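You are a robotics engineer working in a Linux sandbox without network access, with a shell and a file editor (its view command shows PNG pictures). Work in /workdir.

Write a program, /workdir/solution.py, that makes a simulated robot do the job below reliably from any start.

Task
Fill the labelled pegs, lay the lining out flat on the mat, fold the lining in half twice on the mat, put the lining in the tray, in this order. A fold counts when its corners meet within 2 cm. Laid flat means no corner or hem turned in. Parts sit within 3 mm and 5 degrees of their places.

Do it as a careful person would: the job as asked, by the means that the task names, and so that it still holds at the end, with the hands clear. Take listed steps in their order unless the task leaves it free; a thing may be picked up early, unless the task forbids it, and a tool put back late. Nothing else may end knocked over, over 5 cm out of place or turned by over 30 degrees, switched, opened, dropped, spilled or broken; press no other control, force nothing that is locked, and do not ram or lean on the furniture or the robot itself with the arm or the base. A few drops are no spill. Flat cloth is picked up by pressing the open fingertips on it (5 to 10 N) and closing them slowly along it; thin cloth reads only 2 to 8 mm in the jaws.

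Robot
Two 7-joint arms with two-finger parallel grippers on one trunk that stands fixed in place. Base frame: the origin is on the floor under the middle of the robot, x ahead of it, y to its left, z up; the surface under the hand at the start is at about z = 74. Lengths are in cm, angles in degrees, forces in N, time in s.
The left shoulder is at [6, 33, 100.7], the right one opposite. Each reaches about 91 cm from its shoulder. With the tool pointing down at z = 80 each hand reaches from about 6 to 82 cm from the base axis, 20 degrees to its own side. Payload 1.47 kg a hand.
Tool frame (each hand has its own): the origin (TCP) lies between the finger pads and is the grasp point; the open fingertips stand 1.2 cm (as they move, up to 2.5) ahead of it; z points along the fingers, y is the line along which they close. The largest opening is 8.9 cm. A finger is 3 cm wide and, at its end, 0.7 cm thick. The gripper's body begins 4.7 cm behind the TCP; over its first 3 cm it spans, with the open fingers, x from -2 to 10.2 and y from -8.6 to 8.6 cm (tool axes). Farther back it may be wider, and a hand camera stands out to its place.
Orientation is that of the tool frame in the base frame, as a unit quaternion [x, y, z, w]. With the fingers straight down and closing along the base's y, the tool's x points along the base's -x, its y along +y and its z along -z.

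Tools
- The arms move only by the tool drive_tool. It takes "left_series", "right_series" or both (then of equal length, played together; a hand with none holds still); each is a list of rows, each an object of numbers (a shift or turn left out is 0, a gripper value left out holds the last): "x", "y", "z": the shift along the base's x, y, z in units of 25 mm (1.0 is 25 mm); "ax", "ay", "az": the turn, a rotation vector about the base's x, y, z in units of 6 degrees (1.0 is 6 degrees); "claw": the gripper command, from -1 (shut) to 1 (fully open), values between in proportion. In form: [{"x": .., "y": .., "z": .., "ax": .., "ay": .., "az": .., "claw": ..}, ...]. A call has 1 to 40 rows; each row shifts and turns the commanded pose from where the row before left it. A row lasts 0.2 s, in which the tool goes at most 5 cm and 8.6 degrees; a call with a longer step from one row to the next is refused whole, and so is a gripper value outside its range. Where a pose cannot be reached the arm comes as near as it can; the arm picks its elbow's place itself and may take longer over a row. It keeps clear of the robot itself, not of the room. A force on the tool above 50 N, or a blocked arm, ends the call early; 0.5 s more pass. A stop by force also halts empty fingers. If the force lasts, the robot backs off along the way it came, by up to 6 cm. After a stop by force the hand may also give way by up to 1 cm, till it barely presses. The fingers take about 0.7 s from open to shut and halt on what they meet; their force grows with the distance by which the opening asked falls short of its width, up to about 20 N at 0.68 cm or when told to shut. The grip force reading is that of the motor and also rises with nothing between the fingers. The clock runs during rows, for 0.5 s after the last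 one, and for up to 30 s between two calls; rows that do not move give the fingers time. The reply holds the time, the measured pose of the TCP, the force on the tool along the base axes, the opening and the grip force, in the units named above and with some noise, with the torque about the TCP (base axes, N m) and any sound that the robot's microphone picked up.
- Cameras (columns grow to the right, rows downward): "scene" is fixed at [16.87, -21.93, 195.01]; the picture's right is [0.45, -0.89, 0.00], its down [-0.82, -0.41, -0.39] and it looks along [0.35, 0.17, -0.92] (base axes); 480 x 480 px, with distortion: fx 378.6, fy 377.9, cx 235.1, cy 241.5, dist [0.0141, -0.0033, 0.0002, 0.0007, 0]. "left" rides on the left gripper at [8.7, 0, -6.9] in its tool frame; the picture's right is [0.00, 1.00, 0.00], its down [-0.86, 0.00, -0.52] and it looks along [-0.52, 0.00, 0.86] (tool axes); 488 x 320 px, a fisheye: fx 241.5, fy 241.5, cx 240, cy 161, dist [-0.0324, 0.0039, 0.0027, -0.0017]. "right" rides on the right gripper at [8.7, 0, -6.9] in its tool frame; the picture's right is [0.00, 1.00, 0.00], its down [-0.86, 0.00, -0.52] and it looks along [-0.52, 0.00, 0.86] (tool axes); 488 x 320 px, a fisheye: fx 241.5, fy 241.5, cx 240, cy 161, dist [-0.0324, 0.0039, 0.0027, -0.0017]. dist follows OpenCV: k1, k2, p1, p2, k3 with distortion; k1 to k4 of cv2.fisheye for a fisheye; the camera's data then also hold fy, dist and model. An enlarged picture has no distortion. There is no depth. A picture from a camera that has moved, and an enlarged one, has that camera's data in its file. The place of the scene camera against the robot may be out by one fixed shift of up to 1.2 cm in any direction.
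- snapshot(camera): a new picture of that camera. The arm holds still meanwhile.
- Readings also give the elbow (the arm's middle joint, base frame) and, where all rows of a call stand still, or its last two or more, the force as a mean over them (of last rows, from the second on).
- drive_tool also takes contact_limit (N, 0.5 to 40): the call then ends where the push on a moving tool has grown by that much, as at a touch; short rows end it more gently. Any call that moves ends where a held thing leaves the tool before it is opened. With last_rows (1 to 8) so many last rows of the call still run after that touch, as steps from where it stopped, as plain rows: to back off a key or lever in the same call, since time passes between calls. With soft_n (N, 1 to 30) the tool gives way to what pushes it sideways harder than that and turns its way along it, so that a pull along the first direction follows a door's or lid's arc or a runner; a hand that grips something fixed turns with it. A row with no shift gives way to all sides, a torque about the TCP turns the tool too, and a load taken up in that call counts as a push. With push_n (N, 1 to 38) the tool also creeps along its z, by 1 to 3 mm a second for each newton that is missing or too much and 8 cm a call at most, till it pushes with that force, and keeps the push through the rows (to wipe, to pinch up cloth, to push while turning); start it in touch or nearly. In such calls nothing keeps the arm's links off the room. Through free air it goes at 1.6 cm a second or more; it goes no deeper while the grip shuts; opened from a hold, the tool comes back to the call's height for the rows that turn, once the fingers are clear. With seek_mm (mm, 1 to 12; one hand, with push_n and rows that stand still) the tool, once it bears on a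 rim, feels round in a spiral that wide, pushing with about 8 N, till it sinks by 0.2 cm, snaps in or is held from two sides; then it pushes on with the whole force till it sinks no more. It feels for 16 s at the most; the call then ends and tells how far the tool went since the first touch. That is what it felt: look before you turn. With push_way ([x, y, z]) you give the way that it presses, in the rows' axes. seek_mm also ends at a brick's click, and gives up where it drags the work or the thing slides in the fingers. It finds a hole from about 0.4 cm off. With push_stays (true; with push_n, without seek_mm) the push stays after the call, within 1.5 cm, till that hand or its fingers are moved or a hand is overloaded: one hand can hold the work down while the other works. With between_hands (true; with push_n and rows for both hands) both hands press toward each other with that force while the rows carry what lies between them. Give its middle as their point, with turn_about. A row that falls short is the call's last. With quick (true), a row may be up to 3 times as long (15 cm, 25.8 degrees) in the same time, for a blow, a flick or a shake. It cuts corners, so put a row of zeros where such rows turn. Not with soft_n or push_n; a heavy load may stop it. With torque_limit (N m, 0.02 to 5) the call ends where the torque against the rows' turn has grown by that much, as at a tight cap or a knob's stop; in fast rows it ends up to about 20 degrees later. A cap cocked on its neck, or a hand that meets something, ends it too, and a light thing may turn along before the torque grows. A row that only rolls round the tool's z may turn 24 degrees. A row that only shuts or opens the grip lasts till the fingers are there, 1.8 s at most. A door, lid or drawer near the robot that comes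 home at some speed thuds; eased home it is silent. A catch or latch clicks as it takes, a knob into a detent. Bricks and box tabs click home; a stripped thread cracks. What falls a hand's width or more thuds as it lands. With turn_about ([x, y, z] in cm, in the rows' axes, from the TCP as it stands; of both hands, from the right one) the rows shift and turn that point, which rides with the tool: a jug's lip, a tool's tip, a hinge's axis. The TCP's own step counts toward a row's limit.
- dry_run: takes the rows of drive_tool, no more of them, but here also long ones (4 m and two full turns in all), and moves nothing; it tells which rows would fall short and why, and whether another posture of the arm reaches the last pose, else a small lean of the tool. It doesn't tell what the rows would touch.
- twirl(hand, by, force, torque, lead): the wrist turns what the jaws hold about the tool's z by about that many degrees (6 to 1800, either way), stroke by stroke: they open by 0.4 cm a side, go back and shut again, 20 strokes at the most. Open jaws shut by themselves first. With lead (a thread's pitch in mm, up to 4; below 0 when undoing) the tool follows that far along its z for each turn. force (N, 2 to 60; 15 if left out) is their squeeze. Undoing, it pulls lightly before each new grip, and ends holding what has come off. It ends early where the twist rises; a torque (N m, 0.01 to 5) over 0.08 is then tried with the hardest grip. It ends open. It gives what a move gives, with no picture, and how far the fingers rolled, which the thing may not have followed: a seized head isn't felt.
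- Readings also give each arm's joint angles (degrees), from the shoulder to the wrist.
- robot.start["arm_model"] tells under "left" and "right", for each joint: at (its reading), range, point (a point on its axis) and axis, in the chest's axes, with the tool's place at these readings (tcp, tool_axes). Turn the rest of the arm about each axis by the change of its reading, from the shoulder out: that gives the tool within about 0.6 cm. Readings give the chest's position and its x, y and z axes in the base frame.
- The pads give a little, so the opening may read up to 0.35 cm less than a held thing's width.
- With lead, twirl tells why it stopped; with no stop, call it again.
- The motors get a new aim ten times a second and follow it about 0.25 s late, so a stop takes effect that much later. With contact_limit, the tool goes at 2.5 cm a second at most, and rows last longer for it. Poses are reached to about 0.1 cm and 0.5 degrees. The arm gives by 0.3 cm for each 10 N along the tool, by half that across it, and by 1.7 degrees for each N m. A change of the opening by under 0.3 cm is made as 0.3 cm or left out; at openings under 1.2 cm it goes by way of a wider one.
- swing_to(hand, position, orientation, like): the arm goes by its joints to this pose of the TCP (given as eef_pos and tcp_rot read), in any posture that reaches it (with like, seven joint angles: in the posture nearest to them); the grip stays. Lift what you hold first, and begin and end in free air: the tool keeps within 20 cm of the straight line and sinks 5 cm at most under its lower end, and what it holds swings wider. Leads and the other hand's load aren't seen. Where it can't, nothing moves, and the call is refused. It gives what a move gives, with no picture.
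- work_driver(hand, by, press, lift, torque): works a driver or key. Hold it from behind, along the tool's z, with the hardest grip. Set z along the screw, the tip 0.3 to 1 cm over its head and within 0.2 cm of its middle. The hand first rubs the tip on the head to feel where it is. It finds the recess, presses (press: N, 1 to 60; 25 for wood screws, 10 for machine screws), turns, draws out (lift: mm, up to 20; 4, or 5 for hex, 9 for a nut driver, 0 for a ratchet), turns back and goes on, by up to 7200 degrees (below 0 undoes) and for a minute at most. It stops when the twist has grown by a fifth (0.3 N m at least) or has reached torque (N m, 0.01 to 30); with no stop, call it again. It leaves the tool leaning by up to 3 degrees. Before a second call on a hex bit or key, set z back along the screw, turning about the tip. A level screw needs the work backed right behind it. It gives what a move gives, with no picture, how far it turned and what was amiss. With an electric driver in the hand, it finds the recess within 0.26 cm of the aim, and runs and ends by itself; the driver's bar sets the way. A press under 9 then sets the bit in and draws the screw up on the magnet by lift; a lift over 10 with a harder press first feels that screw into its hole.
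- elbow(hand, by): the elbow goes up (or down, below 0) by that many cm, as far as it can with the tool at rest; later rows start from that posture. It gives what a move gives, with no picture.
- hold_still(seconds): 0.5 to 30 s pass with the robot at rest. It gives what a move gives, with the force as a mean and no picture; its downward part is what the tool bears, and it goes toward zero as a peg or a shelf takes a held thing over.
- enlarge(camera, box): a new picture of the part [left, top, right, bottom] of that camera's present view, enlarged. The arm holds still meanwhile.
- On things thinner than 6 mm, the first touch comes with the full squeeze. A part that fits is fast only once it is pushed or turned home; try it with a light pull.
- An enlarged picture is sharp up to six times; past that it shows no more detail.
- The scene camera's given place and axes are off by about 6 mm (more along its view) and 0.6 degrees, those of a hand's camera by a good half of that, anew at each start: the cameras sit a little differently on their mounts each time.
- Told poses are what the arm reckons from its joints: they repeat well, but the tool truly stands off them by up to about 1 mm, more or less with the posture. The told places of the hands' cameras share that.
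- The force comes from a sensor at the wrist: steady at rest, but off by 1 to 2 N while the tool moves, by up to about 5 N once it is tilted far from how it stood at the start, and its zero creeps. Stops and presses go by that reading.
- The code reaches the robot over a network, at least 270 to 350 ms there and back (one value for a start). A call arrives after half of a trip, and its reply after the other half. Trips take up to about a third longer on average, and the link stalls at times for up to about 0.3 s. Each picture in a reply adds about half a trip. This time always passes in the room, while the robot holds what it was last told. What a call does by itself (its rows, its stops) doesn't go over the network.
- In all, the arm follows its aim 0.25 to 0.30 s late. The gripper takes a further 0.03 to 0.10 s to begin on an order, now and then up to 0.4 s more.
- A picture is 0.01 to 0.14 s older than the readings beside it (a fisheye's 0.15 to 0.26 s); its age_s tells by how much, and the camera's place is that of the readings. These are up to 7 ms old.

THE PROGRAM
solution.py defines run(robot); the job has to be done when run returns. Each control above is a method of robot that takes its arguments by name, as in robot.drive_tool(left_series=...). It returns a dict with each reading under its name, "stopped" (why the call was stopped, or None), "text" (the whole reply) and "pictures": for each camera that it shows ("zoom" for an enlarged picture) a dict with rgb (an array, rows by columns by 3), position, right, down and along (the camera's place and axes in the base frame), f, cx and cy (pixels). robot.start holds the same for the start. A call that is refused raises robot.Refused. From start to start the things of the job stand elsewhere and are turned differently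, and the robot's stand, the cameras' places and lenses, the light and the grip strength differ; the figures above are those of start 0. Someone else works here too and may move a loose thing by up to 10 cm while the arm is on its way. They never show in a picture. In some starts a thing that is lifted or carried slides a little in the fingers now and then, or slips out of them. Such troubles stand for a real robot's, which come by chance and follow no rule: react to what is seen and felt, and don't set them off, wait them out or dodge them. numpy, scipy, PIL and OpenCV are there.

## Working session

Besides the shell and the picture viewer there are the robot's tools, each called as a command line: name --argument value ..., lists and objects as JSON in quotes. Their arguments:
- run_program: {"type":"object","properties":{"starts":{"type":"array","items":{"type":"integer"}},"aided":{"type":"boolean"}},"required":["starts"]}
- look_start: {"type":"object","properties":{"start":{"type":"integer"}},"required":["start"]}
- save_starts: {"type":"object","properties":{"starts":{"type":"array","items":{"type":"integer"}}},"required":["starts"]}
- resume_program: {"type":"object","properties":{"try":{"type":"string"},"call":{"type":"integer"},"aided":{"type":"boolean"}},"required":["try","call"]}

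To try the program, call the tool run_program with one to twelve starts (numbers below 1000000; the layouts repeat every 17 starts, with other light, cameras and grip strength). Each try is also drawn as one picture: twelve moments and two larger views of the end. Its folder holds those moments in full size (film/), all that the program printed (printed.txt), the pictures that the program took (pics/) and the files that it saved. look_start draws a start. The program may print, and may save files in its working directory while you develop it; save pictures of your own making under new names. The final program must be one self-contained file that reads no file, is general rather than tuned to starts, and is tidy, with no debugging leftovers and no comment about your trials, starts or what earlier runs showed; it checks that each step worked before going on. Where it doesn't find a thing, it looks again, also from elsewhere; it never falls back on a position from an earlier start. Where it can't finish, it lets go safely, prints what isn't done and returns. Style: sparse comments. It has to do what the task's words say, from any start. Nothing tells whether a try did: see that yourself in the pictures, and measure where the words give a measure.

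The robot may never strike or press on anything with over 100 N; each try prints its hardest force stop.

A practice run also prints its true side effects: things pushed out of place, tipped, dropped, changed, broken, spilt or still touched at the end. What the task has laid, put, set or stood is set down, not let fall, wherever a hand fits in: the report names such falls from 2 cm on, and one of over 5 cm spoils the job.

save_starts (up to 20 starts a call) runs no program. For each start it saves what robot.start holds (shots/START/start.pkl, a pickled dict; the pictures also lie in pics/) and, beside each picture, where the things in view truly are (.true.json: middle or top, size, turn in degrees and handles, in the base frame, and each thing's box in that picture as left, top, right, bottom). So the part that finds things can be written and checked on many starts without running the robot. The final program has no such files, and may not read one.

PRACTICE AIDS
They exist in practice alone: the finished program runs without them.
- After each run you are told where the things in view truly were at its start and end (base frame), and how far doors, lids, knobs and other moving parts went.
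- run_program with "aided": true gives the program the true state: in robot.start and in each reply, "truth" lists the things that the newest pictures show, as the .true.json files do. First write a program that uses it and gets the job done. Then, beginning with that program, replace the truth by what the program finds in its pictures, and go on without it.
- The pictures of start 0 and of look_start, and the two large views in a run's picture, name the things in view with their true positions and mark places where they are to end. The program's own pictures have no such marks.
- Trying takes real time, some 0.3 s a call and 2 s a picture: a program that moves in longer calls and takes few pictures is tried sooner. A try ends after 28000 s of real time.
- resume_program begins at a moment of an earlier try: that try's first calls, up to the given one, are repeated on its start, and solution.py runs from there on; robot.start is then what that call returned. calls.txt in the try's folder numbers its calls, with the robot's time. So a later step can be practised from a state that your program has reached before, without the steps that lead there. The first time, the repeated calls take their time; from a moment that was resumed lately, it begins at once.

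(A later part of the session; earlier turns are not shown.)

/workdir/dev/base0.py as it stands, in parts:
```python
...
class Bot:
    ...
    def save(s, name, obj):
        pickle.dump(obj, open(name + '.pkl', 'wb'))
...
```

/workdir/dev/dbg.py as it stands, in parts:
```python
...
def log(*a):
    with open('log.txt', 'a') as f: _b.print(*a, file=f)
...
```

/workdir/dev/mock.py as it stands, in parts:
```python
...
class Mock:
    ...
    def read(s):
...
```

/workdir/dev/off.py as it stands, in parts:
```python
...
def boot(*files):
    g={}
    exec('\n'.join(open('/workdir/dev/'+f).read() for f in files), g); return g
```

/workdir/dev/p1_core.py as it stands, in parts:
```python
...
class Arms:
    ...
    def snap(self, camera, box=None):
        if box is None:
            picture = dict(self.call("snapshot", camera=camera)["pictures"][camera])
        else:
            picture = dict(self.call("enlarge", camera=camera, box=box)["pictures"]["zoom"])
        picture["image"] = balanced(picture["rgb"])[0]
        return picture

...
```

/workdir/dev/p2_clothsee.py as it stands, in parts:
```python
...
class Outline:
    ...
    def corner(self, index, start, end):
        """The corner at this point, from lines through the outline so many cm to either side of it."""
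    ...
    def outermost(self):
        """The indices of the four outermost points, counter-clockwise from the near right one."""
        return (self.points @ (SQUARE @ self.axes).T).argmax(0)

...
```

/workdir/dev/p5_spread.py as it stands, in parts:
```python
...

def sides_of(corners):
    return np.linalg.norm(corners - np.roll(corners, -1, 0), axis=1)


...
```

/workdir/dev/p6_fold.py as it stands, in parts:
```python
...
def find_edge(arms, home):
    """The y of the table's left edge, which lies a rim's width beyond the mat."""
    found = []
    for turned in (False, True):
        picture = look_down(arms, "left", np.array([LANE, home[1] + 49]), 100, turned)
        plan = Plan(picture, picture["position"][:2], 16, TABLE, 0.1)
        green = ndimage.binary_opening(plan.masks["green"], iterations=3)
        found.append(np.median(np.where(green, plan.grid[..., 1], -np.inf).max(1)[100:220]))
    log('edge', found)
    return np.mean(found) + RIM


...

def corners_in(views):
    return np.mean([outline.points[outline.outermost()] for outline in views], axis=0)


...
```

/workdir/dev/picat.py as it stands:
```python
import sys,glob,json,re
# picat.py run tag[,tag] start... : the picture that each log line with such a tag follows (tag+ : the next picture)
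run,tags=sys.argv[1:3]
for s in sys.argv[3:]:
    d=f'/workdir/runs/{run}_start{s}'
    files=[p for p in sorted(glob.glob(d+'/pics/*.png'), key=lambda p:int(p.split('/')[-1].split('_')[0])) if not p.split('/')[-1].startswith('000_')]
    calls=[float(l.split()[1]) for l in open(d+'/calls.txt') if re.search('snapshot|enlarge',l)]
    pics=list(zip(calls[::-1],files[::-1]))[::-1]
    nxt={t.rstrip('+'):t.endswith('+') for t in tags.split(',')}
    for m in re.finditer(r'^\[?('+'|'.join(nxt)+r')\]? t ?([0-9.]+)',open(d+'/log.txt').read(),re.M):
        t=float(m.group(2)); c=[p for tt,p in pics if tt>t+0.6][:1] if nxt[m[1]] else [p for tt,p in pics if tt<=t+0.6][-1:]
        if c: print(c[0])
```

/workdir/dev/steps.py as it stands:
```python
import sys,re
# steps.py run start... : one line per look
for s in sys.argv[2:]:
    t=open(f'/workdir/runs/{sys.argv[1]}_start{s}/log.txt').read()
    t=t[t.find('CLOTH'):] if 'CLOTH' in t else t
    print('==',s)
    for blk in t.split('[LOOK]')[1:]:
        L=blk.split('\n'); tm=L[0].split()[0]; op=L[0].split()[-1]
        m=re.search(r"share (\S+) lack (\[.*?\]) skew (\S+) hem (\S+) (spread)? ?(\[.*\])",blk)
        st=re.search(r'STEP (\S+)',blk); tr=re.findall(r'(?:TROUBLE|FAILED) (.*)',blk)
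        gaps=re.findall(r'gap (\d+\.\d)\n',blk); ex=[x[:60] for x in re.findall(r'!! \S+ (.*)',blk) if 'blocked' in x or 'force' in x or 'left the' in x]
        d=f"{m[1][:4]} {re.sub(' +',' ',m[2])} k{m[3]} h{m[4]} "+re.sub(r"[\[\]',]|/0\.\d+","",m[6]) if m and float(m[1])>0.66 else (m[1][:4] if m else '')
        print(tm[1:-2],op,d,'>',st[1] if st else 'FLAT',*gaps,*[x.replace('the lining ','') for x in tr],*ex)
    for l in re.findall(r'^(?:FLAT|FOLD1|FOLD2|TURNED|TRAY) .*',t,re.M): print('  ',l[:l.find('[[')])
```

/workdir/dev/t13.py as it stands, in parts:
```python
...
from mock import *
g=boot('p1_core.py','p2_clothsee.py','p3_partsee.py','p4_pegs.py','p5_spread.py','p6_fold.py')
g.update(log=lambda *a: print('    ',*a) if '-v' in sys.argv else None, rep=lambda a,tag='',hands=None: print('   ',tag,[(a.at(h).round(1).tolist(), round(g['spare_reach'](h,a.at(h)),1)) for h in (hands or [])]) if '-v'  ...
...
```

```bash
cd /workdir; python3 dev/steps.py 076 87 | cut -c1-112 | sed 's/  */ /g' | head -70; grep -h '^  close' runs/076_start8[1072]/log.txt | awk '{print $2,$3,$NF}' | tr '\n' ';'
```

```text
== 87
277 0.28 0.30 > open 43.2 28.6
377 0.69 0.65 > comb
424 0.83 0.79 [-2.9 8. 0.1 8.9] k-0.1 h1.1 +0.3/86 -2.1/82 -0.0/126 +0.0/97 > turn
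448 0.86 0.82 [0. 6.8 1. 4.2] k-0.6 h0.9 -1.9/87 -0.0/125 +0.0/98 +0.2/89 > stretch
463 0.91 0.90 [1.8 1.3 0. 2.4] k0.7 h0.9 -2.3/84 +0.7/78 +0.3/89 +0.2/90 > stretch
483 0.95 0.94 [1.1 1.8 0.1 0. ] k0.6 h0.9 -1.7/88 +0.3/83 +0.2/92 +0.2/89 > stretch
498 0.98 0.95 [0.7 0. 0.5 0.5] k-0.7 h1.0 -1.7/88 +0.4/81 +0.2/92 +0.2/89 > stretch
514 0.99 0.98 [0. 0. 0.1 0.1] k0.1 h0.6 -1.5/89 +0.2/83 +0.2/91 +0.2/91 > wipe
542 1.0 0.95 [-0.1 1.2 0.8 0.9] k-0.5 h0.3 -1.5/92 +0.2/86 +0.2/93 +0.2/91 > stretch
557 1.0 0.95 [0. 0.6 0.6 1. ] k-0.2 h0.2 -1.5/92 +0.3/85 +0.3/90 +0.1/91 > 0
582 1.0 0.99 [0.3 0. 0. 1.2] k-1.3 h0.2 +0.8/93 +0.2/86 +0.3/90 +0.2/91 > stretch
598 0.98 0.96 [0. 0.5 0.2 0.4] k1.5 h0.6 -1.6/83 +0.2/90 +0.3/89 +0.1/91 > turn
628 0.79 0.72 [-4.8 18. -3.7 8.3] k7.2 h4.1 +0.4/78 +0.2/89 -1.7/64 +0.6/83 > turn
663 0.8 0.82 [1.5 7.8 0.2 0. ] k-1.4 h2.7 +0.2/91 -1.3/114 -1.4/90 +0.1/90 > stretch
682 0.84 0.81 [8.6 2.3 0. 0.6] k-3.5 h2.4 +0.2/92 -3.0/77 -1.3/92 +0.2/87 > stretch
699 1.0 0.98 [0. 0.7 0.4 0.7] k1.5 h0.2 +0.3/90 +0.2/97 -1.4/88 +0.2/91 > 2
730 1.0 0.98 [0. 1.2 1.1 0.8] k0.5 h0.1 +0.3/91 +0.2/97 +0.7/90 +0.2/90 > stretch
746 1.0 0.96 [0. 1.1 0.7 0.9] k-1.9 h0.2 +0.2/92 +0.3/87 +0.8/90 +0.3/87 > stretch
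761 0.98 0.96 [0.3 0.5 0. 0.8] k1.1 h0.4 +0.3/88 +0.2/90 -1.0/86 +0.2/89 > comb
807 0.85 0.81 [ 2.5 -0.2 6.6 0.8] k-1.9 h1.2 +0.2/90 -0.4/90 -1.4/85 +0.2/90 > stretch
824 0.94 0.91 [0. 0.4 3.4 0.5] k1.6 h1.0 +0.3/88 +0.1/92 -1.1/97 +0.3/89 > stretch
841 1.0 0.97 [0. 0.2 0. 0.4] k-0.8 h0.4 +0.2/89 +0.2/89 -1.6/87 +0.3/86 > 2
871 0.99 0.95 [0. 0.7 0.3 0.7] k1.8 h0.7 +0.2/89 +0.1/91 -1.2/79 +0.2/88 > turn
900 0.77 0.71 [-4.6 13.3 -2. 7.7] k4.8 h3.9 -0.8/70 -1.3/83 -4.2/30 +0.5/87 > turn
936 0.82 0.79 [ 0.8 10.5 0. 1. ] k-1.7 h2.3 -1.3/86 -1.0/92 +0.2/94 +0.2/89 > stretch
953 0.84 0.82 [5.4 2.2 0. 1.4] k-1.9 h2.5 -1.2/88 -0.5/83 +0.2/93 +0.2/90 > stretch
970 0.94 0.92 [0.8 2. 0. 0.7] k0.9 h1.2 -1.4/89 -0.1/95 +0.2/92 +0.1/91 > stretch
986 0.95 0.93 [1.3 1.8 0. 0.6] k0.6 h0.9 -1.5/88 +0.7/89 +0.3/91 +0.2/91 > stretch
1002 0.95 0.95 [1.2 0.1 0. 0.4] k-0.4 h1.8 -1.5/89 +0.3/84 +0.2/92 +0.2/91 > open
1031 0.24 0.24 > open 33.5 is not in the fingers
1123 0.36 0.33 > open 33.4 23.1
1232 0.62 0.65 > widen
1253 0.66 0.69 [1.4 7. 3.1 7.5] k2.5 h2.2 -1.5/46 +0.6/85 -1.3/73 -1.7/87 > comb
1304 0.78 0.77 [0.2 9.7 0. 7.4] k3.2 h1.5 +0.2/90 +0.3/102 -2.3/61 -1.7/101 > stretch
1320 0.8 0.76 [-0.4 8.2 0.7 8.4] k1.2 h1.0 +0.2/89 +0.4/89 -1.4/73 -1.7/98 > turn
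1346 0.79 0.76 [ 0. 10.1 0.9 4.9] k0.7 h1.2 +0.5/88 -0.6/81 -1.3/101 +0.2/90 > stretch
1362 0.88 0.87 [0.2 1.2 0. 4.4] k-2.5 h2.5 +0.5/86 -1.2/67 -1.3/102 +0.2/91 > stretch
1383 0.9 0.90 [0. 1.1 0. 3.1] k-3.5 h1.4 +0.2/90 -1.6/65 -1.4/100 +0.3/85 > stretch
1400 0.87 0.86 [0.3 1. 0. 5. ] k0.3 h1.4 +0.5/83 -1.4/69 -1.7/93 +0.3/89 > turn
1431 0.78 0.71 [-2.6 11.9 -0.8 9.3] k2.6 h3.2 +0.2/86 -1.2/103 -0.9/65 +0.4/91 > turn
1466 0.85 0.81 [ 0. 12.5 0.3 1.4] k2.4 h1.8 -1.2/104 +0.7/92 +0.4/94 +0.6/86 > stretch
1484 0.88 0.89 [2. 0.3 0. 1.6] k-2.2 h1.4 -1.4/101 -1.2/77 +0.4/89 +0.5/88 > stretch
1502 0.97 0.94 [0. 0.9 1. 1.9] k1.1 h0.3 -1.2/103 +0.4/89 +0.3/89 +0.7/86 > stretch
1523 0.97 0.94 [0. 1.7 0.6 0.6] k0.4 h0.7 -1.4/103 +0.5/87 +0.4/88 +0.6/84 > stretch
1539 0.97 0.98 [0. 0.2 0.4 0. ] k0.5 h0.5 -1.5/102 +0.3/88 +0.3/90 +0.6/84 > wipe
1566 1.0 0.94 [-0.1 1.7 0.4 0.6] k0.0 h0.9 -1.2/106 +0.3/87 +0.4/88 +0.5/88 > stretch
1581 1.0 0.95 [0. 0.9 0.3 0.5] k0.4 h0.5 -1.5/102 +0.2/88 +0.4/87 +0.5/88 > 0
1607 1.0 0.96 [0. 1.1 0.5 0.5] k0.4 h0.5 -0.9/92 +0.1/89 +0.4/89 +0.5/88 > turn
1642 0.81 0.74 [-3.9 14.5 -4.7 7.8] k4.0 h3.6 -0.8/74 +0.5/87 -0.9/65 -0.6/76 > turn
1678 0.85 0.84 [0. 6.6 0.4 1.3] k-1.3 h3.2 +0.3/91 -1.3/77 -1.1/93 +0.2/90 > stretch
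1695 0.87 0.84 [6.3 1.3 0. 1.4] k-4.1 h2.9 +0.3/91 -1.3/65 -1.1/93 +0.2/87 > stretch
1711 1.0 0.97 [0.2 0.4 0. 1. ] k0.6 h0.3 +0.4/90 +0.6/82 -1.0/90 +0.1/90 > 2
1741 1.0 0.97 [0.2 0.6 0. 1.1] k0.6 h0.3 +0.4/90 +0.7/82 -0.8/90 +0.1/90 > comb
1785 0.85 0.82 [6.7 0. 3.1 1. ] k2.2 h0.5 +0.4/91 +0.7/83 -1.4/89 +0.2/91 > stretch
1801 0.89 0.89 [3.3 0. 0. 1.1] k-3.8 h1.4 +0.4/91 -1.9/64 -1.2/93 -0.9/77 > stretch
1816 1.0 0.95 [0. 0.3 0.2 1. ] k-0.5 h0.4 +0.4/89 +0.5/85 -1.1/92 +0.5/85 > 2
1847 1.0 0.95 [0. 1.1 0.6 1. ] k-1.3 h0.4 +0.4/89 +0.4/85 +0.6/92 +0.5/85 > FLAT
2504 0.26 0.27 > open
2553 0.31 0.33 > open 38.9
2624 0.35 0.33 > open 38.3 28.0
 FLAT t 2071.4 gaps [38.8, 39.3, 31.8, 32.6, 50.8, 50.5] open 0.98 top 74.9 
 FOLD1 t 2099.6 gaps [39.0, 39.7, 0.4, 2.1, 40.1, 38.7] open 0.51 top 76.1 
 FOLD2 t 2165.3 gaps [0.5, 3.2, 1.6, 2.3, 2.2, 2.0] open 0.27 top 76.3 
0 0.19/91/0.03 0.9);1 0.37/91/0.03 0.9);3 0.22/93/0.06 0.9);2 0.20/92/0.03 0.9);0 0.35/88/0.04 0.9);1 0.13/89/0.04 0.9);3 0.39/89/0.03 0.9);2 0.20/91/0.03 0.9);0 0.05/92/0.03 0.9);1 0.85/87/0.04 0.9);1 0.75/88/0.04 1.2);1 0.36/91/0.04 1.2);3 0.74/84/0.03 0.9);3 0.31/91/0.04 1.2);2 0.18/89/0.03 0.9);0 0.43/88/0.03 0.9);1 0.47/88/0.03 0.9);1 0.04/91/0.03 1.2);3 0.46/85/0.03 0.9);3 0.72/85/0.03 1.2);3 0.76/86/0.04 1.2);3 0.68/89/0.04 None;2 1.56/90/0.05 0.9);2 1.29/94/0.05 1.2);2 1.28/93/0.03 1.2);2 0.07/93/0.03 None;
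```

```bash
cd /workdir; awk '/^\[CLOSE\]/{c=$0} /^  close/{print substr(c,1,20), $0; n=split(c,a,"  "); print "     ", a[n]}' runs/076_start87/log.txt | tail -20 | cut -c1-150; grep -E '^\[(stroked|uncurled)' runs/076_start87/log.txt | cut -c1-200 | tail -6; python3 dev/picat.py 076 CLOSE 87
```

```text
[CLOSE] t1857.0 r253   close 1 0.47/88/0.03 [ 57. -25.] (2.35, 0.9)
      [[24.1,14.1,74.1],[24.1,-25.0,74.1],[56.6,-25.2,74.6],[55.6,13.0,76.2]] 1.0
[CLOSE] t1880.4 r255   close 1 0.04/91/0.03 [ 57.  -24.7] (2.1, 1.2)
      [[24.2,14.0,74.1],[24.4,-25.0,74.1],[56.9,-25.3,74.3],[55.6,12.8,76.2]] 0.99
[CLOSE] t1886.6 r255   close 3 0.46/85/0.03 [23.3 14.7] (2.35, 0.9)
      [[24.2,14.0,74.1],[24.4,-25.0,74.1],[56.9,-25.3,74.3],[55.6,12.8,76.2]] 0.99
[CLOSE] t1915.4 r258   close 3 0.72/85/0.03 [23.1 14.8] (2.1, 1.2)
      [[24.2,13.8,74.1],[24.4,-25.0,74.1],[56.9,-25.3,74.3],[55.6,12.8,76.2]] 1.0
[CLOSE] t1946.3 r261   close 3 0.76/86/0.04 [22.6 14.8] (2.7, 1.2)
      [[23.8,14.0,74.1],[24.2,-24.8,74.1],[56.7,-24.7,74.4],[55.1,13.1,76.2]] 0.99
[CLOSE] t1972.5 r264   close 3 0.68/89/0.04 [22.5 14.7] None
      [[23.7,14.0,74.1],[24.2,-24.8,74.1],[56.7,-24.7,74.4],[54.9,13.2,76.2]] 0.98
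[CLOSE] t1978.9 r264   close 2 1.56/90/0.05 [56.9 14.4] (2.35, 0.9)
      [[23.7,14.0,74.1],[24.2,-24.8,74.1],[56.7,-24.7,74.4],[54.9,13.2,76.2]] 0.98
[CLOSE] t2001.4 r266   close 2 1.29/94/0.05 [56.8 14.5] (2.1, 1.2)
      [[23.8,14.1,74.1],[24.2,-24.8,74.1],[56.7,-24.7,74.4],[55.2,13.3,76.2]] 0.99
[CLOSE] t2023.7 r268   close 2 1.28/93/0.03 [57.1 14.4] (2.7, 1.2)
      [[24.2,14.3,74.1],[24.2,-24.7,74.1],[56.7,-24.7,74.4],[55.4,13.4,76.2]] 0.99
[CLOSE] t2046.8 r271   close 2 0.07/93/0.03 [57.2 14.7] None
      [[24.6,14.6,74.1],[24.4,-24.2,74.1],[57.0,-24.5,74.3],[56.4,14.8,74.7]] 0.98
[stroked] t1989.0 r2652 l[ 55.2  12.7  76.9 315.2] F[ 0.7  0.3 -0.5] w2.48/0.1 [[23.7,14.0,74.1],[24.2,-24.8,74.1],[56.7,-24.7,74.4],[55.9,14.6,74.3]] 0.98
[uncurled] t1996.9 r2662 l[ 55.1  12.7  81.1 315. ] F[ 0.5  0.4 -1. ] w2.97/0.1 [[23.8,14.1,74.1],[24.2,-24.8,74.1],[56.7,-24.7,74.4],[55.2,13.3,76.2]] 0.99
[stroked] t2011.4 r2671 l[ 55.4  13.   76.9 316.1] F[ 0.8  0.3 -0.5] w2.48/0.0 [[23.8,14.1,74.1],[24.2,-24.8,74.1],[56.7,-24.7,74.4],[56.1,14.7,74.2]] 0.99
[uncurled] t2019.1 r2683 l[ 55.3  12.9  81.1 315.8] F[ 0.8  0.4 -0.8] w3.05/0.0 [[24.2,14.3,74.1],[24.2,-24.7,74.1],[56.7,-24.7,74.4],[55.4,13.4,76.2]] 0.99
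[stroked] t2033.5 r2694 l[ 55.2  12.6  76.8 315.2] F[ 0.7  0.4 -0.9] w2.43/0.1 [[24.2,14.3,74.1],[24.2,-24.7,74.1],[56.7,-24.7,74.4],[56.5,14.8,74.2]] 0.99
[uncurled] t2042.0 r2706 l[ 55.1  12.5  81.1 315.2] F[ 0.6  0.5 -0.9] w3.0/0.1 [[24.6,14.6,74.1],[24.4,-24.2,74.1],[57.0,-24.5,74.3],[56.4,14.8,74.7]] 0.98
/workdir/runs/076_start87/pics/779_right.png
/workdir/runs/076_start87/pics/781_right.png
/workdir/runs/076_start87/pics/790_right.png
/workdir/runs/076_start87/pics/792_left.png
/workdir/runs/076_start87/pics/800_left.png
/workdir/runs/076_start87/pics/808_left.png
/workdir/runs/076_start87/pics/816_left.png
/workdir/runs/076_start87/pics/818_left.png
/workdir/runs/076_start87/pics/827_left.png
/workdir/runs/076_start87/pics/835_left.png
/workdir/runs/076_start87/pics/843_left.png
```

```bash
cd /workdir; python3 - <<'EOF'
import subprocess,json,numpy as np,cv2,re,sys
sys.path.insert(0,'dev')
from PIL import Image
fs=subprocess.check_output('python3 dev/picat.py 076 CLOSE 87',shell=True,text=True).split()[3:]
ims=[Image.open(f).convert('RGB').crop((183,50,303,170)).resize((300,300),Image.BICUBIC) for f in fs]
W=Image.new('RGB',(1200,600))
for i,im in enumerate(ims): W.paste(im,(300*(i%4),300*(i//4)))
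W.save('tmp/m.png')
EOF
for r in 073 074 076; do for f in runs/${r}_start*/log.txt; do awk -v f=$f '/^  close/{ if (k==$2 && pend) printf "%s k%s %s -> %s with %s\n", substr(f,6,11), k, b, $3, att; k=$2; b=$3; att=$(NF-1) $NF; pend=1} /^\[LOOK\]/{pend=0}' $f; done; done
```

```text
073_start55 k0 0.46/87/0.03 -> 0.12/93/0.05 with (2.35,0.9)
073_start70 k3 0.45/90/0.03 -> 0.02/92/0.03 with (2.35,0.9)
073_start70 k2 0.50/86/0.03 -> 0.09/90/0.03 with (2.35,0.9)
073_start73 k0 0.45/89/0.03 -> 0.11/95/0.05 with (2.35,0.9)
074_start62 k0 0.64/90/0.03 -> 0.40/92/0.03 with (2.35,0.9)
074_start70 k2 0.54/84/0.03 -> 0.09/88/0.03 with (2.35,0.9)
074_start77 k3 0.53/81/0.04 -> 0.28/85/0.03 with (2.35,0.9)
074_start78 k0 0.55/90/0.03 -> 0.16/93/0.03 with (2.35,0.9)
076_start81 k1 0.85/87/0.04 -> 0.75/88/0.04 with (2.35,0.9)
076_start81 k1 0.75/88/0.04 -> 0.36/91/0.04 with (2.1,1.2)
076_start81 k3 0.74/84/0.03 -> 0.31/91/0.04 with (2.35,0.9)
076_start84 k3 0.59/92/0.03 -> 0.23/93/0.06 with (2.35,0.9)
076_start86 k1 0.45/89/0.03 -> 0.04/92/0.03 with (2.35,0.9)
076_start87 k1 0.47/88/0.03 -> 0.04/91/0.03 with (2.35,0.9)
076_start87 k3 0.46/85/0.03 -> 0.72/85/0.03 with (2.35,0.9)
076_start87 k3 0.72/85/0.03 -> 0.76/86/0.04 with (2.1,1.2)
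076_start87 k3 0.76/86/0.04 -> 0.68/89/0.04 with (2.7,1.2)
076_start87 k2 1.56/90/0.05 -> 1.29/94/0.05 with (2.35,0.9)
076_start87 k2 1.29/94/0.05 -> 1.28/93/0.03 with (2.1,1.2)
076_start87 k2 1.28/93/0.03 -> 0.07/93/0.03 with (2.7,1.2)
076_start89 k3 0.55/86/0.03 -> 0.12/91/0.04 with (2.35,0.9)
076_start90 k2 0.57/90/0.03 -> 0.25/93/0.04 with (2.35,0.9)
```

View /workdir/tmp/m.png

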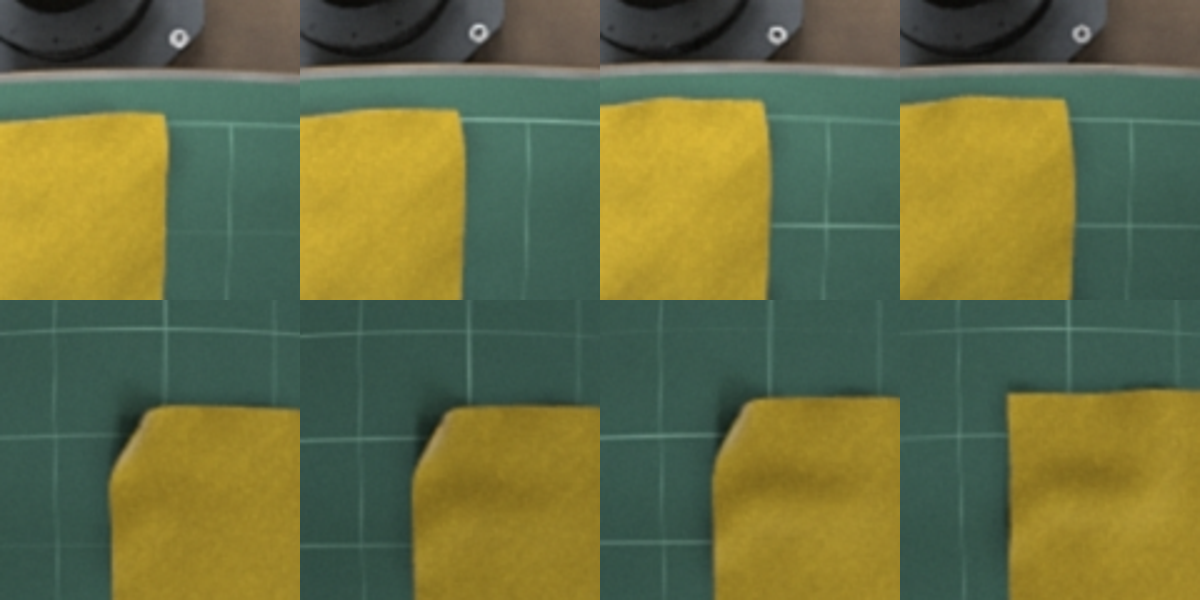

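```bash
cd /workdir; for s in 80 81 87 90; do echo == $s; grep -E '^(FLAT|FOLD1|FOLD2|TRAY|CHECK|  close|SLIDE)' runs/076_start$s/log.txt | sed -E 's/ t [0-9.]+ gaps \[[^]]*\] open [0-9.]+//' | cut -c1-130 | grep -v '^  close . 0.[0-3]' | head -22; done
```

```text
== 80
FLAT top 75.1 [[56.6,13.8,74.1],[54.6,-25.2,75.1],[23.1,-23.1,74.7],[24.6,15.7,74.1]]
FOLD1 top 75.5 [[34.3,14.4,74.1],[35.5,-23.5,74.1],[33.6,-24.9,74.8],[33.9,14.5,74.2]]
CHECK [ 0.1  0.5 -0.1  0.1] -0.1
SLIDE top 75.3 [[37.2,47.6,73.0],[38.7,10.1,74.1],[36.8,8.8,74.8],[36.9,47.7,73.0]]
FOLD2 top 76.0 [[37.0,8.3,75.3],[38.6,10.1,74.1],[36.8,8.8,74.8],[36.8,8.2,75.2]]
CHECK [-0.2  0.1  0.8  0. ] 0.2
SLIDE top 75.6 [[37.6,28.9,75.3],[39.2,30.7,74.1],[37.4,29.3,74.8],[37.4,28.8,75.2]]
TRAY top 76.1 [[30.3,-50.4,75.8],[30.7,-50.5,74.6],[30.9,-50.7,75.2],[30.4,-50.8,75.8]]
CHECK [-0.   0.3  0.5  0.4] 0.2
== 81
FLAT top 74.7 [[57.2,-25.1,74.1],[57.3,14.3,74.2],[25.1,14.3,74.7],[24.5,-25.1,74.1]]
FOLD1 top 75.7 [[34.4,-25.6,74.2],[34.1,14.1,74.1],[33.7,14.1,74.9],[33.6,-25.3,74.1]]
CHECK [0.1 2.3 0.7 1.4] -0.3
  close 1 0.85/87/0.04 [ 58.4 -26.4] (2.35, 0.9)
  close 1 0.75/88/0.04 [ 58.4 -26.5] (2.1, 1.2)
  close 3 0.74/84/0.03 [24.3 13.2] (2.35, 0.9)
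FLAT top 75.5 [[57.5,12.9,74.7],[57.4,-26.1,75.5],[25.6,-25.6,74.4],[25.3,13.0,75.4]]
FOLD1 top 77.2 [[34.0,14.3,74.1],[36.0,-23.4,74.1],[38.4,-26.3,74.9],[33.6,12.6,75.8]]
CHECK [-1.3  2.8 -0.1 -0.2] -2.1
== 87
  close 0 0.43/88/0.03 [ 23.8 -25.8] (2.35, 0.9)
  close 1 0.47/88/0.03 [ 57. -25.] (2.35, 0.9)
  close 3 0.46/85/0.03 [23.3 14.7] (2.35, 0.9)
  close 3 0.72/85/0.03 [23.1 14.8] (2.1, 1.2)
  close 3 0.76/86/0.04 [22.6 14.8] (2.7, 1.2)
  close 3 0.68/89/0.04 [22.5 14.7] None
  close 2 1.56/90/0.05 [56.9 14.4] (2.35, 0.9)
  close 2 1.29/94/0.05 [56.8 14.5] (2.1, 1.2)
  close 2 1.28/93/0.03 [57.1 14.4] (2.7, 1.2)
FLAT top 74.9 [[24.6,14.6,74.1],[24.4,-24.2,74.1],[57.0,-24.5,74.3],[56.4,14.8,74.7]]
FOLD1 top 76.1 [[33.9,13.3,74.3],[34.0,-25.7,74.1],[35.9,-26.7,74.1],[34.0,13.0,74.1]]
CHECK [ 0.3  1.1  0.1 -0.1] -0.3
SLIDE top 76.0 [[37.1,47.9,73.9],[36.6,9.0,74.1],[38.5,7.9,74.1],[37.4,47.0,72.8]]
FOLD2 top 76.3 [[36.7,9.1,74.3],[36.4,8.7,74.1],[38.5,7.8,74.1],[36.8,10.0,75.6]]
CHECK [ 0.8 -0.3  0.8 -0.6] -0.7
SLIDE top 76.3 [[36.9,29.6,74.3],[36.7,29.3,74.1],[38.7,28.4,74.1],[37.0,30.6,75.5]]
SLIDE top 76.2 [[37.7,29.4,74.4],[37.5,29.0,74.1],[39.6,28.3,74.1],[37.2,31.1,75.5]]
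SLIDE top 76.1 [[37.6,30.1,74.4],[37.5,29.7,74.1],[39.5,29.0,74.1],[37.0,31.9,75.5]]
SLIDE top 76.2 [[37.1,29.3,74.4],[36.9,28.9,74.1],[39.0,28.1,74.1],[36.5,31.1,75.5]]
SLIDE top 76.1 [[37.9,29.7,74.4],[37.7,29.3,74.1],[39.8,28.6,74.1],[37.2,31.6,75.5]]
== 90
  close 2 0.57/90/0.03 [56.  13.5] (2.35, 0.9)
FLAT top 75.3 [[23.8,14.1,74.1],[23.4,-25.1,74.1],[55.9,-25.8,74.1],[55.7,13.6,75.3]]
FOLD1 top 75.2 [[33.6,14.0,74.2],[33.7,-25.5,74.2],[33.9,-25.8,74.1],[33.9,14.0,74.1]]
CHECK [-0.1 -0.4 -0.1 -0.3] -0.4
SLIDE top 74.7 [[36.7,47.7,72.4],[36.8,9.1,74.2],[36.9,8.8,74.1],[37.0,47.5,72.3]]
FOLD2 top 76.5 [[36.5,8.0,75.0],[36.7,9.1,74.2],[36.9,8.8,74.1],[37.2,8.7,76.3]]
CHECK [ 0.3 -1.1  0.4  0.2] 0.7
SLIDE top 76.6 [[36.9,28.4,75.0],[37.1,29.5,74.2],[37.3,29.2,74.1],[37.6,29.2,76.3]]
TRAY top 76.8 [[30.4,-51.7,75.8],[31.2,-51.4,74.7],[31.1,-51.2,74.6],[31.0,-51.0,76.8]]
CHECK [-0.  -0.3  0.6  0.4] 0.2
```

```bash
cd /workdir; a=$(python3 dev/picat.py 076 FOLD1+ 80 81 87 90); b=$(python3 dev/picat.py 076 FOLD2+ 80 87 90); echo $a $b; python3 - $a $b <<'EOF'
import sys
from PIL import Image, ImageDraw
fs=sys.argv[1:]
W=Image.new('RGB',(1260,3*300))
for i,f in enumerate(fs):
    im=Image.open(f).convert('RGB').crop((93,20,393,234)).resize((420,300),Image.BICUBIC)
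    ImageDraw.Draw(im).text((4,4),f.split('start')[1],fill='white')
    W.paste(im,(420*(i%3),300*(i//3)))
W.save('tmp/m.png')
EOF
```

```text
/workdir/runs/076_start80/pics/596_left.png /workdir/runs/076_start81/pics/340_left.png /workdir/runs/076_start81/pics/497_left.png /workdir/runs/076_start87/pics/862_left.png /workdir/runs/076_start90/pics/262_left.png /workdir/runs/076_start80/pics/619_left.png /workdir/runs/076_start87/pics/884_left.png /workdir/runs/076_start90/pics/286_left.png
```

View /workdir/tmp/m.png

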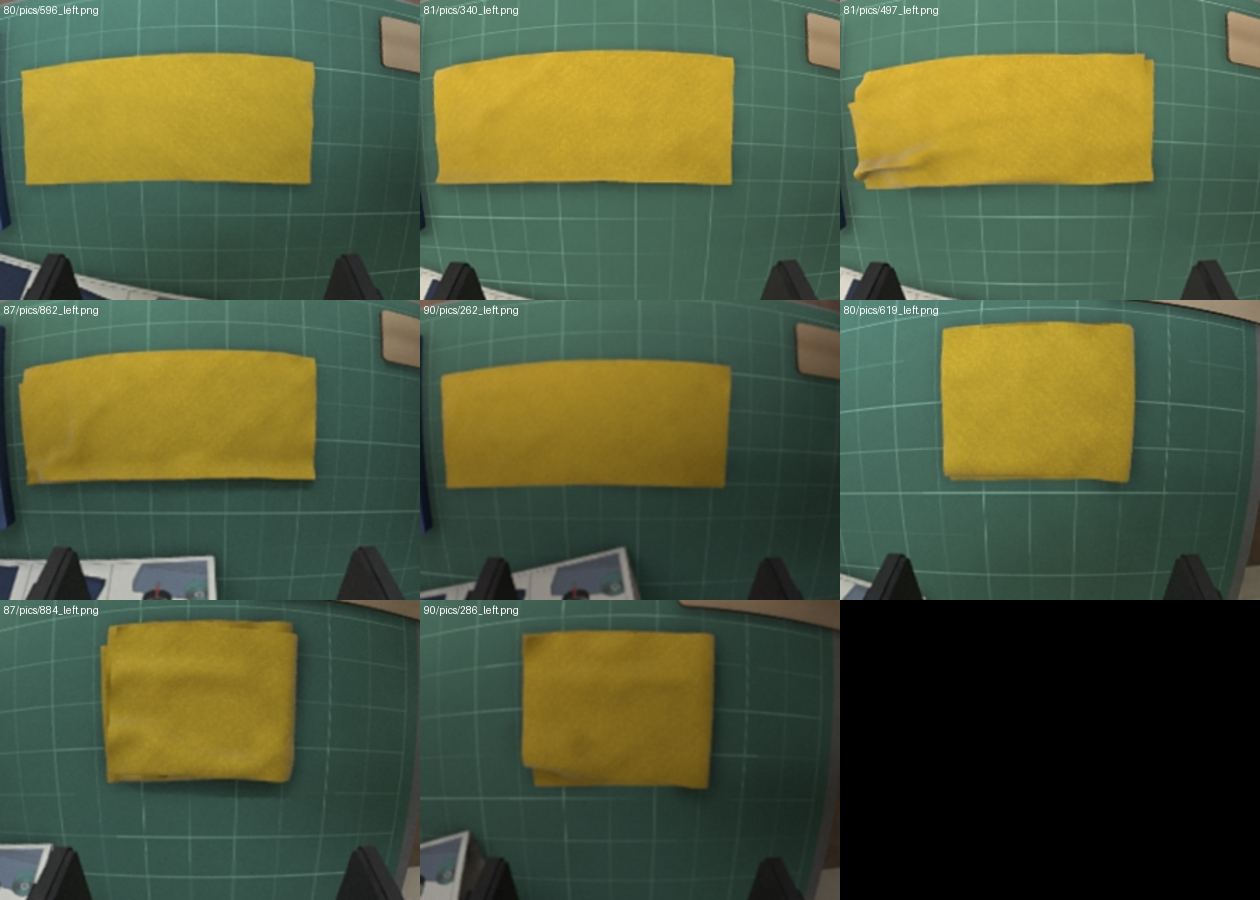

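```bash
cd /workdir; cat > dev/t17.py <<'EOF'
import re,glob,json,numpy as np
rows=[]
for f in sorted(glob.glob('runs/07[346]_start*/log.txt')):
    L=open(f).read().split('\n')
    for i,l in enumerate(L):
        m=re.match(r'  close (\d) ([0-9.]+)/(\d+)/([0-9.]+) \[ *([-0-9.]+) +([-0-9.]+) *\]',l)
        if m:
            K=np.array(json.loads(re.search(r'\[\[.*\]\]',L[i-1])[0])); xy=np.array([float(m[5]),float(m[6])])
            k=K[np.linalg.norm(K[:,:2]-xy,axis=1).argmin()]
            rows.append((round(k[2]-74.1,1),float(m[2]),int(m[3]),int(m[1]),f[5:16]))
rows.sort()
print(len(rows))
z=np.array([r[0] for r in rows]); b=np.array([r[1] for r in rows])
for lo,hi in ((-1,.05),(.05,.35),(.35,.65),(.65,.95)):
    s=(z>lo)&(z<=hi); print(lo,hi,s.sum(),np.percentile(b[s],[0,25,50,75,100]).round(2))
print([r for r in rows if r[0]>0.65])
print('far-left z at FLAT vs FOLD2 gaps')
for f in sorted(glob.glob('runs/07[46]_start*/log.txt')):
    t=open(f).read()
    for m in re.finditer(r'^FLAT .*?(\[\[.*\]\])\n(?:(?!^FLAT).*\n)*?^FOLD1 t \S+ gaps (\[[^]]*\]).*\n(?:(?!^FLAT).*\n)*?^FOLD2 t \S+ gaps (\[[^]]*\]).*?(\[\[.*\]\])',t,re.M):
        K=np.array(json.loads(m[1])); o=[np.argmax(K[:,:2]@s) for s in ([-1,-1],[1,-1],[1,1],[-1,1])]
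        Q=np.array(json.loads(m[4]))[o]
        print(f[5:16],(K[o,2]-74.1).round(1),json.loads(m[2])[2:4],max(json.loads(m[3])),(Q[:,2]-74.1).round(1),'xy',max(np.linalg.norm(a[:2]-b[:2]) for a in Q for b in Q).round(1))
EOF
python3 dev/t17.py
```

```text
138
-1 0.05 81 [0.02 0.15 0.25 0.37 0.76]
0.05 0.35 24 [0.02 0.12 0.21 0.28 0.46]
0.35 0.65 11 [0.07 0.18 0.2  0.4  0.47]
0.65 0.95 8 [0.16 0.22 0.33 0.35 0.55]
[(np.float64(0.7), 0.33, 89, 1, '076_start88'), (np.float64(0.8), 0.16, 93, 0, '074_start78'), (np.float64(0.8), 0.21, 90, 3, '074_start70'), (np.float64(0.8), 0.37, 92, 1, '073_start73'), (np.float64(0.9), 0.23, 93, 3, '076_start84'), (np.float64(0.9), 0.33, 89, 0, '073_start67'), (np.float64(0.9), 0.34, 91, 2, '074_start75'), (np.float64(0.9), 0.55, 90, 0, '074_start78'), (np.float64(1.0), 0.37, 91, 1, '076_start80'), (np.float64(1.0), 0.4, 92, 0, '074_start62'), (np.float64(1.0), 0.59, 92, 3, '076_start84'), (np.float64(1.2), 0.25, 93, 2, '076_start90'), (np.float64(1.2), 0.64, 90, 0, '074_start62'), (np.float64(1.3), 0.31, 91, 3, '076_start81'), (np.float64(1.3), 0.57, 90, 2, '076_start90'), (np.float64(1.3), 0.74, 84, 3, '076_start81'), (np.float64(1.4), 0.36, 91, 1, '076_start81'), (np.float64(1.6), 0.75, 88, 1, '076_start81'), (np.float64(1.7), 0.85, 87, 1, '076_start81'), (np.float64(2.1), 1.28, 93, 2, '076_start87'), (np.float64(2.1), 1.29, 94, 2, '076_start87'), (np.float64(2.1), 1.56, 90, 2, '076_start87')]
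far-left z at FLAT vs FOLD2 gaps
074_start55 [0.2 0.4 0.2 0. ] [1.0, 0.3] 1.4 [0.1 0.  0.4 0.2] xy 1.4
074_start62 [1.  0.  0.3 0.1] [0.6, 1.2] 1.5 [0.3 0.  1.  0.2] xy 1.4
074_start68 [0.  0.1 0.  0. ] [0.4, 0.3] 0.6 [0.1 0.  0.5 0.3] xy 0.4
074_start70 [0.  0.  0.  0.7] [0.5, 1.1] 1.1 [0.  0.  1.  0.2] xy 0.9
074_start71 [0.  0.  0.  0.4] [0.4, 0.7] 0.9 [0.1 0.  0.4 0.2] xy 0.9
074_start73 [0.  0.  0.  0.6] [0.4, 1.0] 0.9 [0.1 0.  0.5 0.2] xy 0.7
074_start74 [0. 0. 0. 0.] [0.4, 1.2] 1.1 [0.  0.  0.3 0.1] xy 1.1
074_start75 [0.1 0.  0.9 0. ] [0.5, 0.8] 1.7 [0.2 0.  1.5 0.3] xy 1.2
074_start76 [0.  0.2 0.  0.2] [0.4, 0.5] 0.8 [0.2 0.  0.5 0.2] xy 0.7
074_start77 [0.2 0.1 0.  0. ] [0.6, 0.3] 0.8 [0.2 0.  0.7 0.4] xy 0.6
074_start78 [0.8 0.  0.  0. ] [0.2, 1.1] 1.0 [0.4 0.  0.8 0.7] xy 0.8
076_start80 [0.6 1.  0.  0. ] [0.4, 2.5] 2.8 [0.7 0.  1.2 1.1] xy 2.6
076_start83 [0.  0.3 0.  0. ] [0.4, 0.3] 0.6 [0.2 0.  0.4 0.4] xy 0.4
076_start84 [0.  0.  0.  0.9] [1.2, 0.6] 1.1 [0.  0.  0.8 0. ] xy 0.8
076_start85 [0.  0.  0.1 0.2] [0.7, 0.8] 0.6 [0.  0.  0.4 0.1] xy 0.6
076_start86 [0.  0.  0.  0.3] [0.4, 0.7] 1.2 [0.1 0.  0.6 0.2] xy 1.0
076_start87 [0.  0.2 0.6 0. ] [0.4, 2.1] 3.2 [0.  0.  1.5 0.2] xy 2.8
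076_start88 [0.  0.7 0.  0.1] [0.5, 0.3] 1.2 [0.1 0.  0.8 0.2] xy 1.0
076_start89 [0.  0.4 0.  0. ] [0.2, 0.4] 0.7 [0.1 0.  0.7 0.5] xy 0.3
076_start90 [0.  0.  1.2 0. ] [0.3, 0.4] 2.2 [0.1 0.  2.2 0.9] xy 1.1
```

```bash
cd /workdir; cat dev/t14.py | head -12; cat > dev/t18.py <<'EOF'
import sys,re,glob,json,numpy as np
from PIL import Image
g={}
exec(''.join(open('/workdir/dev/'+f).read() for f in ('p1_core.py','p2_clothsee.py','p3_partsee.py','p4_pegs.py','p5_spread.py','p6_fold.py')),g)
g['log']=lambda *a:None
np.set_printoptions(precision=1,suppress=True,linewidth=200)
def load(p):
    d=json.load(open(p[:-4]+'.json')); d['rgb']=np.array(Image.open(p).convert('RGB')); d['image']=g['balanced'](d['rgb'])[0]
    for k in ('position','right','down','along'): d[k]=np.array(d[k],float)
    return d
def pics(d):
    files=[p for p in sorted(glob.glob(d+'/pics/*.png'), key=lambda p:int(p.split('/')[-1].split('_')[0])) if not p.split('/')[-1].startswith('000_')]
    calls=[float(l.split()[1]) for l in open(d+'/calls.txt') if re.search('snapshot|enlarge',l)]
    return list(zip(calls[::-1],files[::-1]))[::-1]
if __name__=='__main__':
  tag=sys.argv[1]
  for d in sorted(glob.glob('runs/07[2346]_start*')):
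    P=pics(d)
    for m in re.finditer(r'^'+tag+r' t (\S+) gaps (\[[^]]*\])',open(d+'/log.txt').read(),re.M):
        t=float(m[1]); gaps=json.loads(m[2])
        try: V=[g['Outline'](load(p)) for tt,p in P if tt>t+0.2 and tt<t+30][:2]
        except Exception as e: print(d,'ERR',e); continue
        if len(V)<2: continue
        C=g['corners_in'](V); size=39.6 if tag=='FOLD1' else 19.8
        b=np.array([[o.corner(i,2.6,7)['blunt'] for i in o.outermost()] for o in V])
        gap=max(sorted(gaps)[:2]) if tag=='FOLD1' else max(gaps)
        print(d[5:].replace('_start','/'),gap,'ex',g['sides_of'](C)-[16.2,size,16.2,size],'blunt',b.mean(0))
EOF
python3 dev/t18.py FOLD1 | sort -k2 -n | awk 'NR%3==0 || $2>1.0'; python3 dev/t18.py FOLD2 | sort -k2 -n | awk 'NR%3==0 || $2>1.3'
```

```text
import glob,re,ast,numpy as np,sys
np.set_printoptions(precision=1,suppress=True)
for d in sorted(sum((glob.glob(f'/workdir/runs/{r}_start*') for r in sys.argv[1:]),[])):
    L=open(d+'/log.txt').read().split('\n'); last=None; fold=None; face=None; end=None
    for l in L:
        k=lambda: np.array(ast.literal_eval(re.search(r'\[\[.*\]\]',l)[0]))
        if l.startswith('piece') and fold is None: end=l.split('end')[1]
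        if l.startswith('SLIDE') and fold is None: last=k()
        if l.startswith('[faces]') and fold is None and '[[' in l: face=k(); hand=re.search(r'l\[(.*?)\]',l)[1].split()
        if l.startswith('FOLD2'): fold=k()
        elif l.startswith('ANEW'): fold=None
        elif l.startswith('[faces]') and fold is not None:
074/68 0.4 ex [-0.1  0.3  0.  -0. ] blunt [0.4 0.2 0.3 0.4]
076/90 0.4 ex [-0.1 -0.4 -0.1 -0.3] blunt [0.2 0.2 0.2 0.6]
072/73 0.5 ex [-0.2  0.   0.  -0.1] blunt [0.6 0.2 0.2 0.5]
073/55 0.5 ex [-0.2  0.7 -0.1  0.1] blunt [0.  0.2 0.2 0.6]
072/71 0.6 ex [ 0.2  0.7 -0.1 -0.3] blunt [0.6 0.3 0.2 0.6]
072/77 0.7 ex [-0.3  0.1 -0.  -0.4] blunt [0.3 0.6 0.2 0.3]
074/71 0.7 ex [-0.4  0.2 -0.2  0.3] blunt [0.7 0.3 0.3 0.2]
072/72 0.8 ex [-0.   1.4  0.4  1.4] blunt [0.6 0.1 0.2 0.3]
074/75 0.8 ex [0.1 1.  0.2 0.1] blunt [0.2 0.1 0.3 0.4]
076/81 0.9 ex [0.1 2.3 0.7 1.4] blunt [0.7 0.1 0.1 0.3]
072/68 1.1 ex [-0.3  0.3  0.1  0. ] blunt [0.4 0.1 0.3 0.2]
074/70 1.1 ex [-0.7  0.2 -0.1 -1. ] blunt [0.6 0.1 0.3 0.4]
074/78 1.1 ex [-0.1  0.6 -0.1 -0.2] blunt [0.3 0.1 0.3 0.4]
072/78 1.2 ex [-0.1  0.5 -0.2  0. ] blunt [0.1 0.5 0.1 0.6]
073/67 1.2 ex [-0.3  0.5 -0.1 -0.1] blunt [0.  0.4 0.1 0.3]
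074/62 1.2 ex [0.2 1.5 0.3 0.7] blunt [0.2 0.2 0.3 0.2]
074/74 1.2 ex [-0.7  0.7  0.2  0.1] blunt [0.7 0.2 0.2 0.2]
076/84 1.2 ex [ 0.2  0.6 -0.3 -0.3] blunt [0.6 0.1 0.1 0.4]
073/70 1.8 ex [-1.7 -0.  -0.1 -0. ] blunt [1.4 0.1 0.2 0.1]
076/87 2.1 ex [ 0.3  1.1  0.1 -0.1] blunt [1.2 0.2 0.1 0.5]
076/80 2.5 ex [ 0.1  0.5 -0.1  0.1] blunt [0.4 0.3 0.3 0.6]
072/72 3.3 ex [0.3 1.6 0.7 0.5] blunt [1.5 0.4 0.3 0.4]
076/81 3.8 ex [-1.3  2.8 -0.1 -0.2] blunt [0.9 0.7 0.  0.8]
072/78 4.2 ex [ 0.3 -0.6 -0.4 -2.5] blunt [1.3 0.1 0.9 0.2]
072/69 4.8 ex [-1.9  0.5 -0.9 -0.3] blunt [1.7 0.1 0.2 0.6]
runs/074_start77 ERR the lining is not in view
runs/076_start89 ERR the lining is not in view
072/73 0.5 ex [-0.1 -0.3  0.4 -0.4] blunt [0.5 0.6 0.4 0.4]
074/68 0.6 ex [-0.4  0.3  0.5  0. ] blunt [0.3 0.6 0.3 0.4]
073/55 0.8 ex [-0.8 -8.4  0.1 -7.9] blunt [ 3.3 13.5  7.   6.4]
074/71 0.9 ex [-0.4  0.2  0.5  0.1] blunt [0.3 0.7 0.4 0.3]
072/77 1.1 ex [-0.2 -0.4  0.4 -0.4] blunt [0.1 0.4 0.4 0.2]
076/84 1.1 ex [-0.5  0.3  1.  -0.4] blunt [0.4 1.1 0.3 0.5]
073/62 1.2 ex [-0.5 -3.7  0.3 -2.9] blunt [0.5 0.7 0.2 0.4]
072/71 1.3 ex [ 0.  -0.2  0.5 -0.3] blunt [0.7 0.4 0.5 0.2]
074/55 1.4 ex [ 0.5 -0.1  0.6 -0.3] blunt [0.4 0.3 0.3 0.5]
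072/72 1.5 ex [0.5 0.6 1.  0.3] blunt [0.5 0.2 0.6 0.3]
074/62 1.5 ex [ 0.6 -0.5  1.1  0.5] blunt [0.5 0.9 0.2 0.5]
074/75 1.7 ex [ 0.4 -0.2  0.7  0.2] blunt [0.3 0.3 0.1 0.5]
072/67 1.9 ex [-0.3 -0.5  0.2 -0.4] blunt [0.3 0.2 0.6 0.4]
073/70 2.0 ex [-0.3 -5.7 -0.6 -5.6] blunt [0.8 0.5 0.2 1. ]
072/72 2.1 ex [0.4 0.7 1.3 0.8] blunt [0.5 0.2 0.4 0.3]
076/90 2.2 ex [ 0.3 -1.1  0.4  0.2] blunt [0.1 1.3 0.2 0.2]
072/68 2.6 ex [ 0.4 -0.1  0.4 -0.5] blunt [0.2 0.4 0.4 0.4]
072/71 2.7 ex [-0.2 -0.3  0.3 -0.1] blunt [0.9 0.5 0.3 0.2]
072/78 2.8 ex [-0.1 -0.4  0.5 -0.5] blunt [0.7 0.3 0.3 0.5]
076/80 2.8 ex [-0.2  0.1  0.8  0. ] blunt [0.3 0.6 0.2 0.3]
072/70 2.9 ex [-0.4 -0.5  0.1 -0.7] blunt [0.6 0.2 0.3 0.2]
076/87 3.2 ex [ 0.8 -0.3  0.8 -0.6] blunt [1.  0.1 0.6 0.8]
072/71 3.7 ex [ 0.7 -0.3  0.2 -1. ] blunt [0.9 0.6 0.2 0.5]
072/72 8.7 ex [ 1.3  0.6  1.3 -0.3] blunt [0.9 0.3 0.4 0.4]
073/67 9.4 ex [-0.5 -7.9  0.6 -8.7] blunt [2.1 8.4 3.8 8.8]
```

```bash
cd /workdir; ls runs/076_start79/pics | grep png | sed -n '20,34p' | tr '\n' ' '; python3 - <<'EOF'
import sys; sys.path.insert(0,'/workdir/dev')
from t18 import *
P=pics('runs/076_start79')
for t,p in P:
    if 158<t<200:
        pic=load(p)
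        try: T=g['Tray'](pic); s=(T.middle,round(T.yaw,1))
        except Exception as e: s=None
        print(t,p[-14:],s,g['find_part'](pic,'teal',g['under'](pic),24,74.6))
EOF
```

```text
120_left.png 122_right.png 124_right.png 135_right.png 137_left.png 139_right.png 142_right.png 152_right.png 154_left.png 156_right.png 159_right.png 169_right.png 171_left.png 173_right.png 175_right.png 163.8 /117_right.png (array([ 40.9, -42.3]), 0.0) {'xy': array([ 39.3, -33.4]), 'axis': None}
165.8 s/120_left.png None None
169.3 /122_right.png None {'xy': array([ 39.5, -33.5]), 'axis': None}
173.9 /124_right.png (array([ 41.1, -41.5]), 0.0) {'xy': array([ 39.5, -32.7]), 'axis': None}
186.8 /135_right.png (array([ 40.9, -42.2]), 0.0) {'xy': array([ 39.4, -33.3]), 'axis': None}
188.8 s/137_left.png None None
192.8 /139_right.png None {'xy': array([ 39.5, -33.5]), 'axis': None}
197.3 /142_right.png (array([ 40.9, -41.5]), 0.0) {'xy': array([ 39.5, -32.7]), 'axis': None}
```

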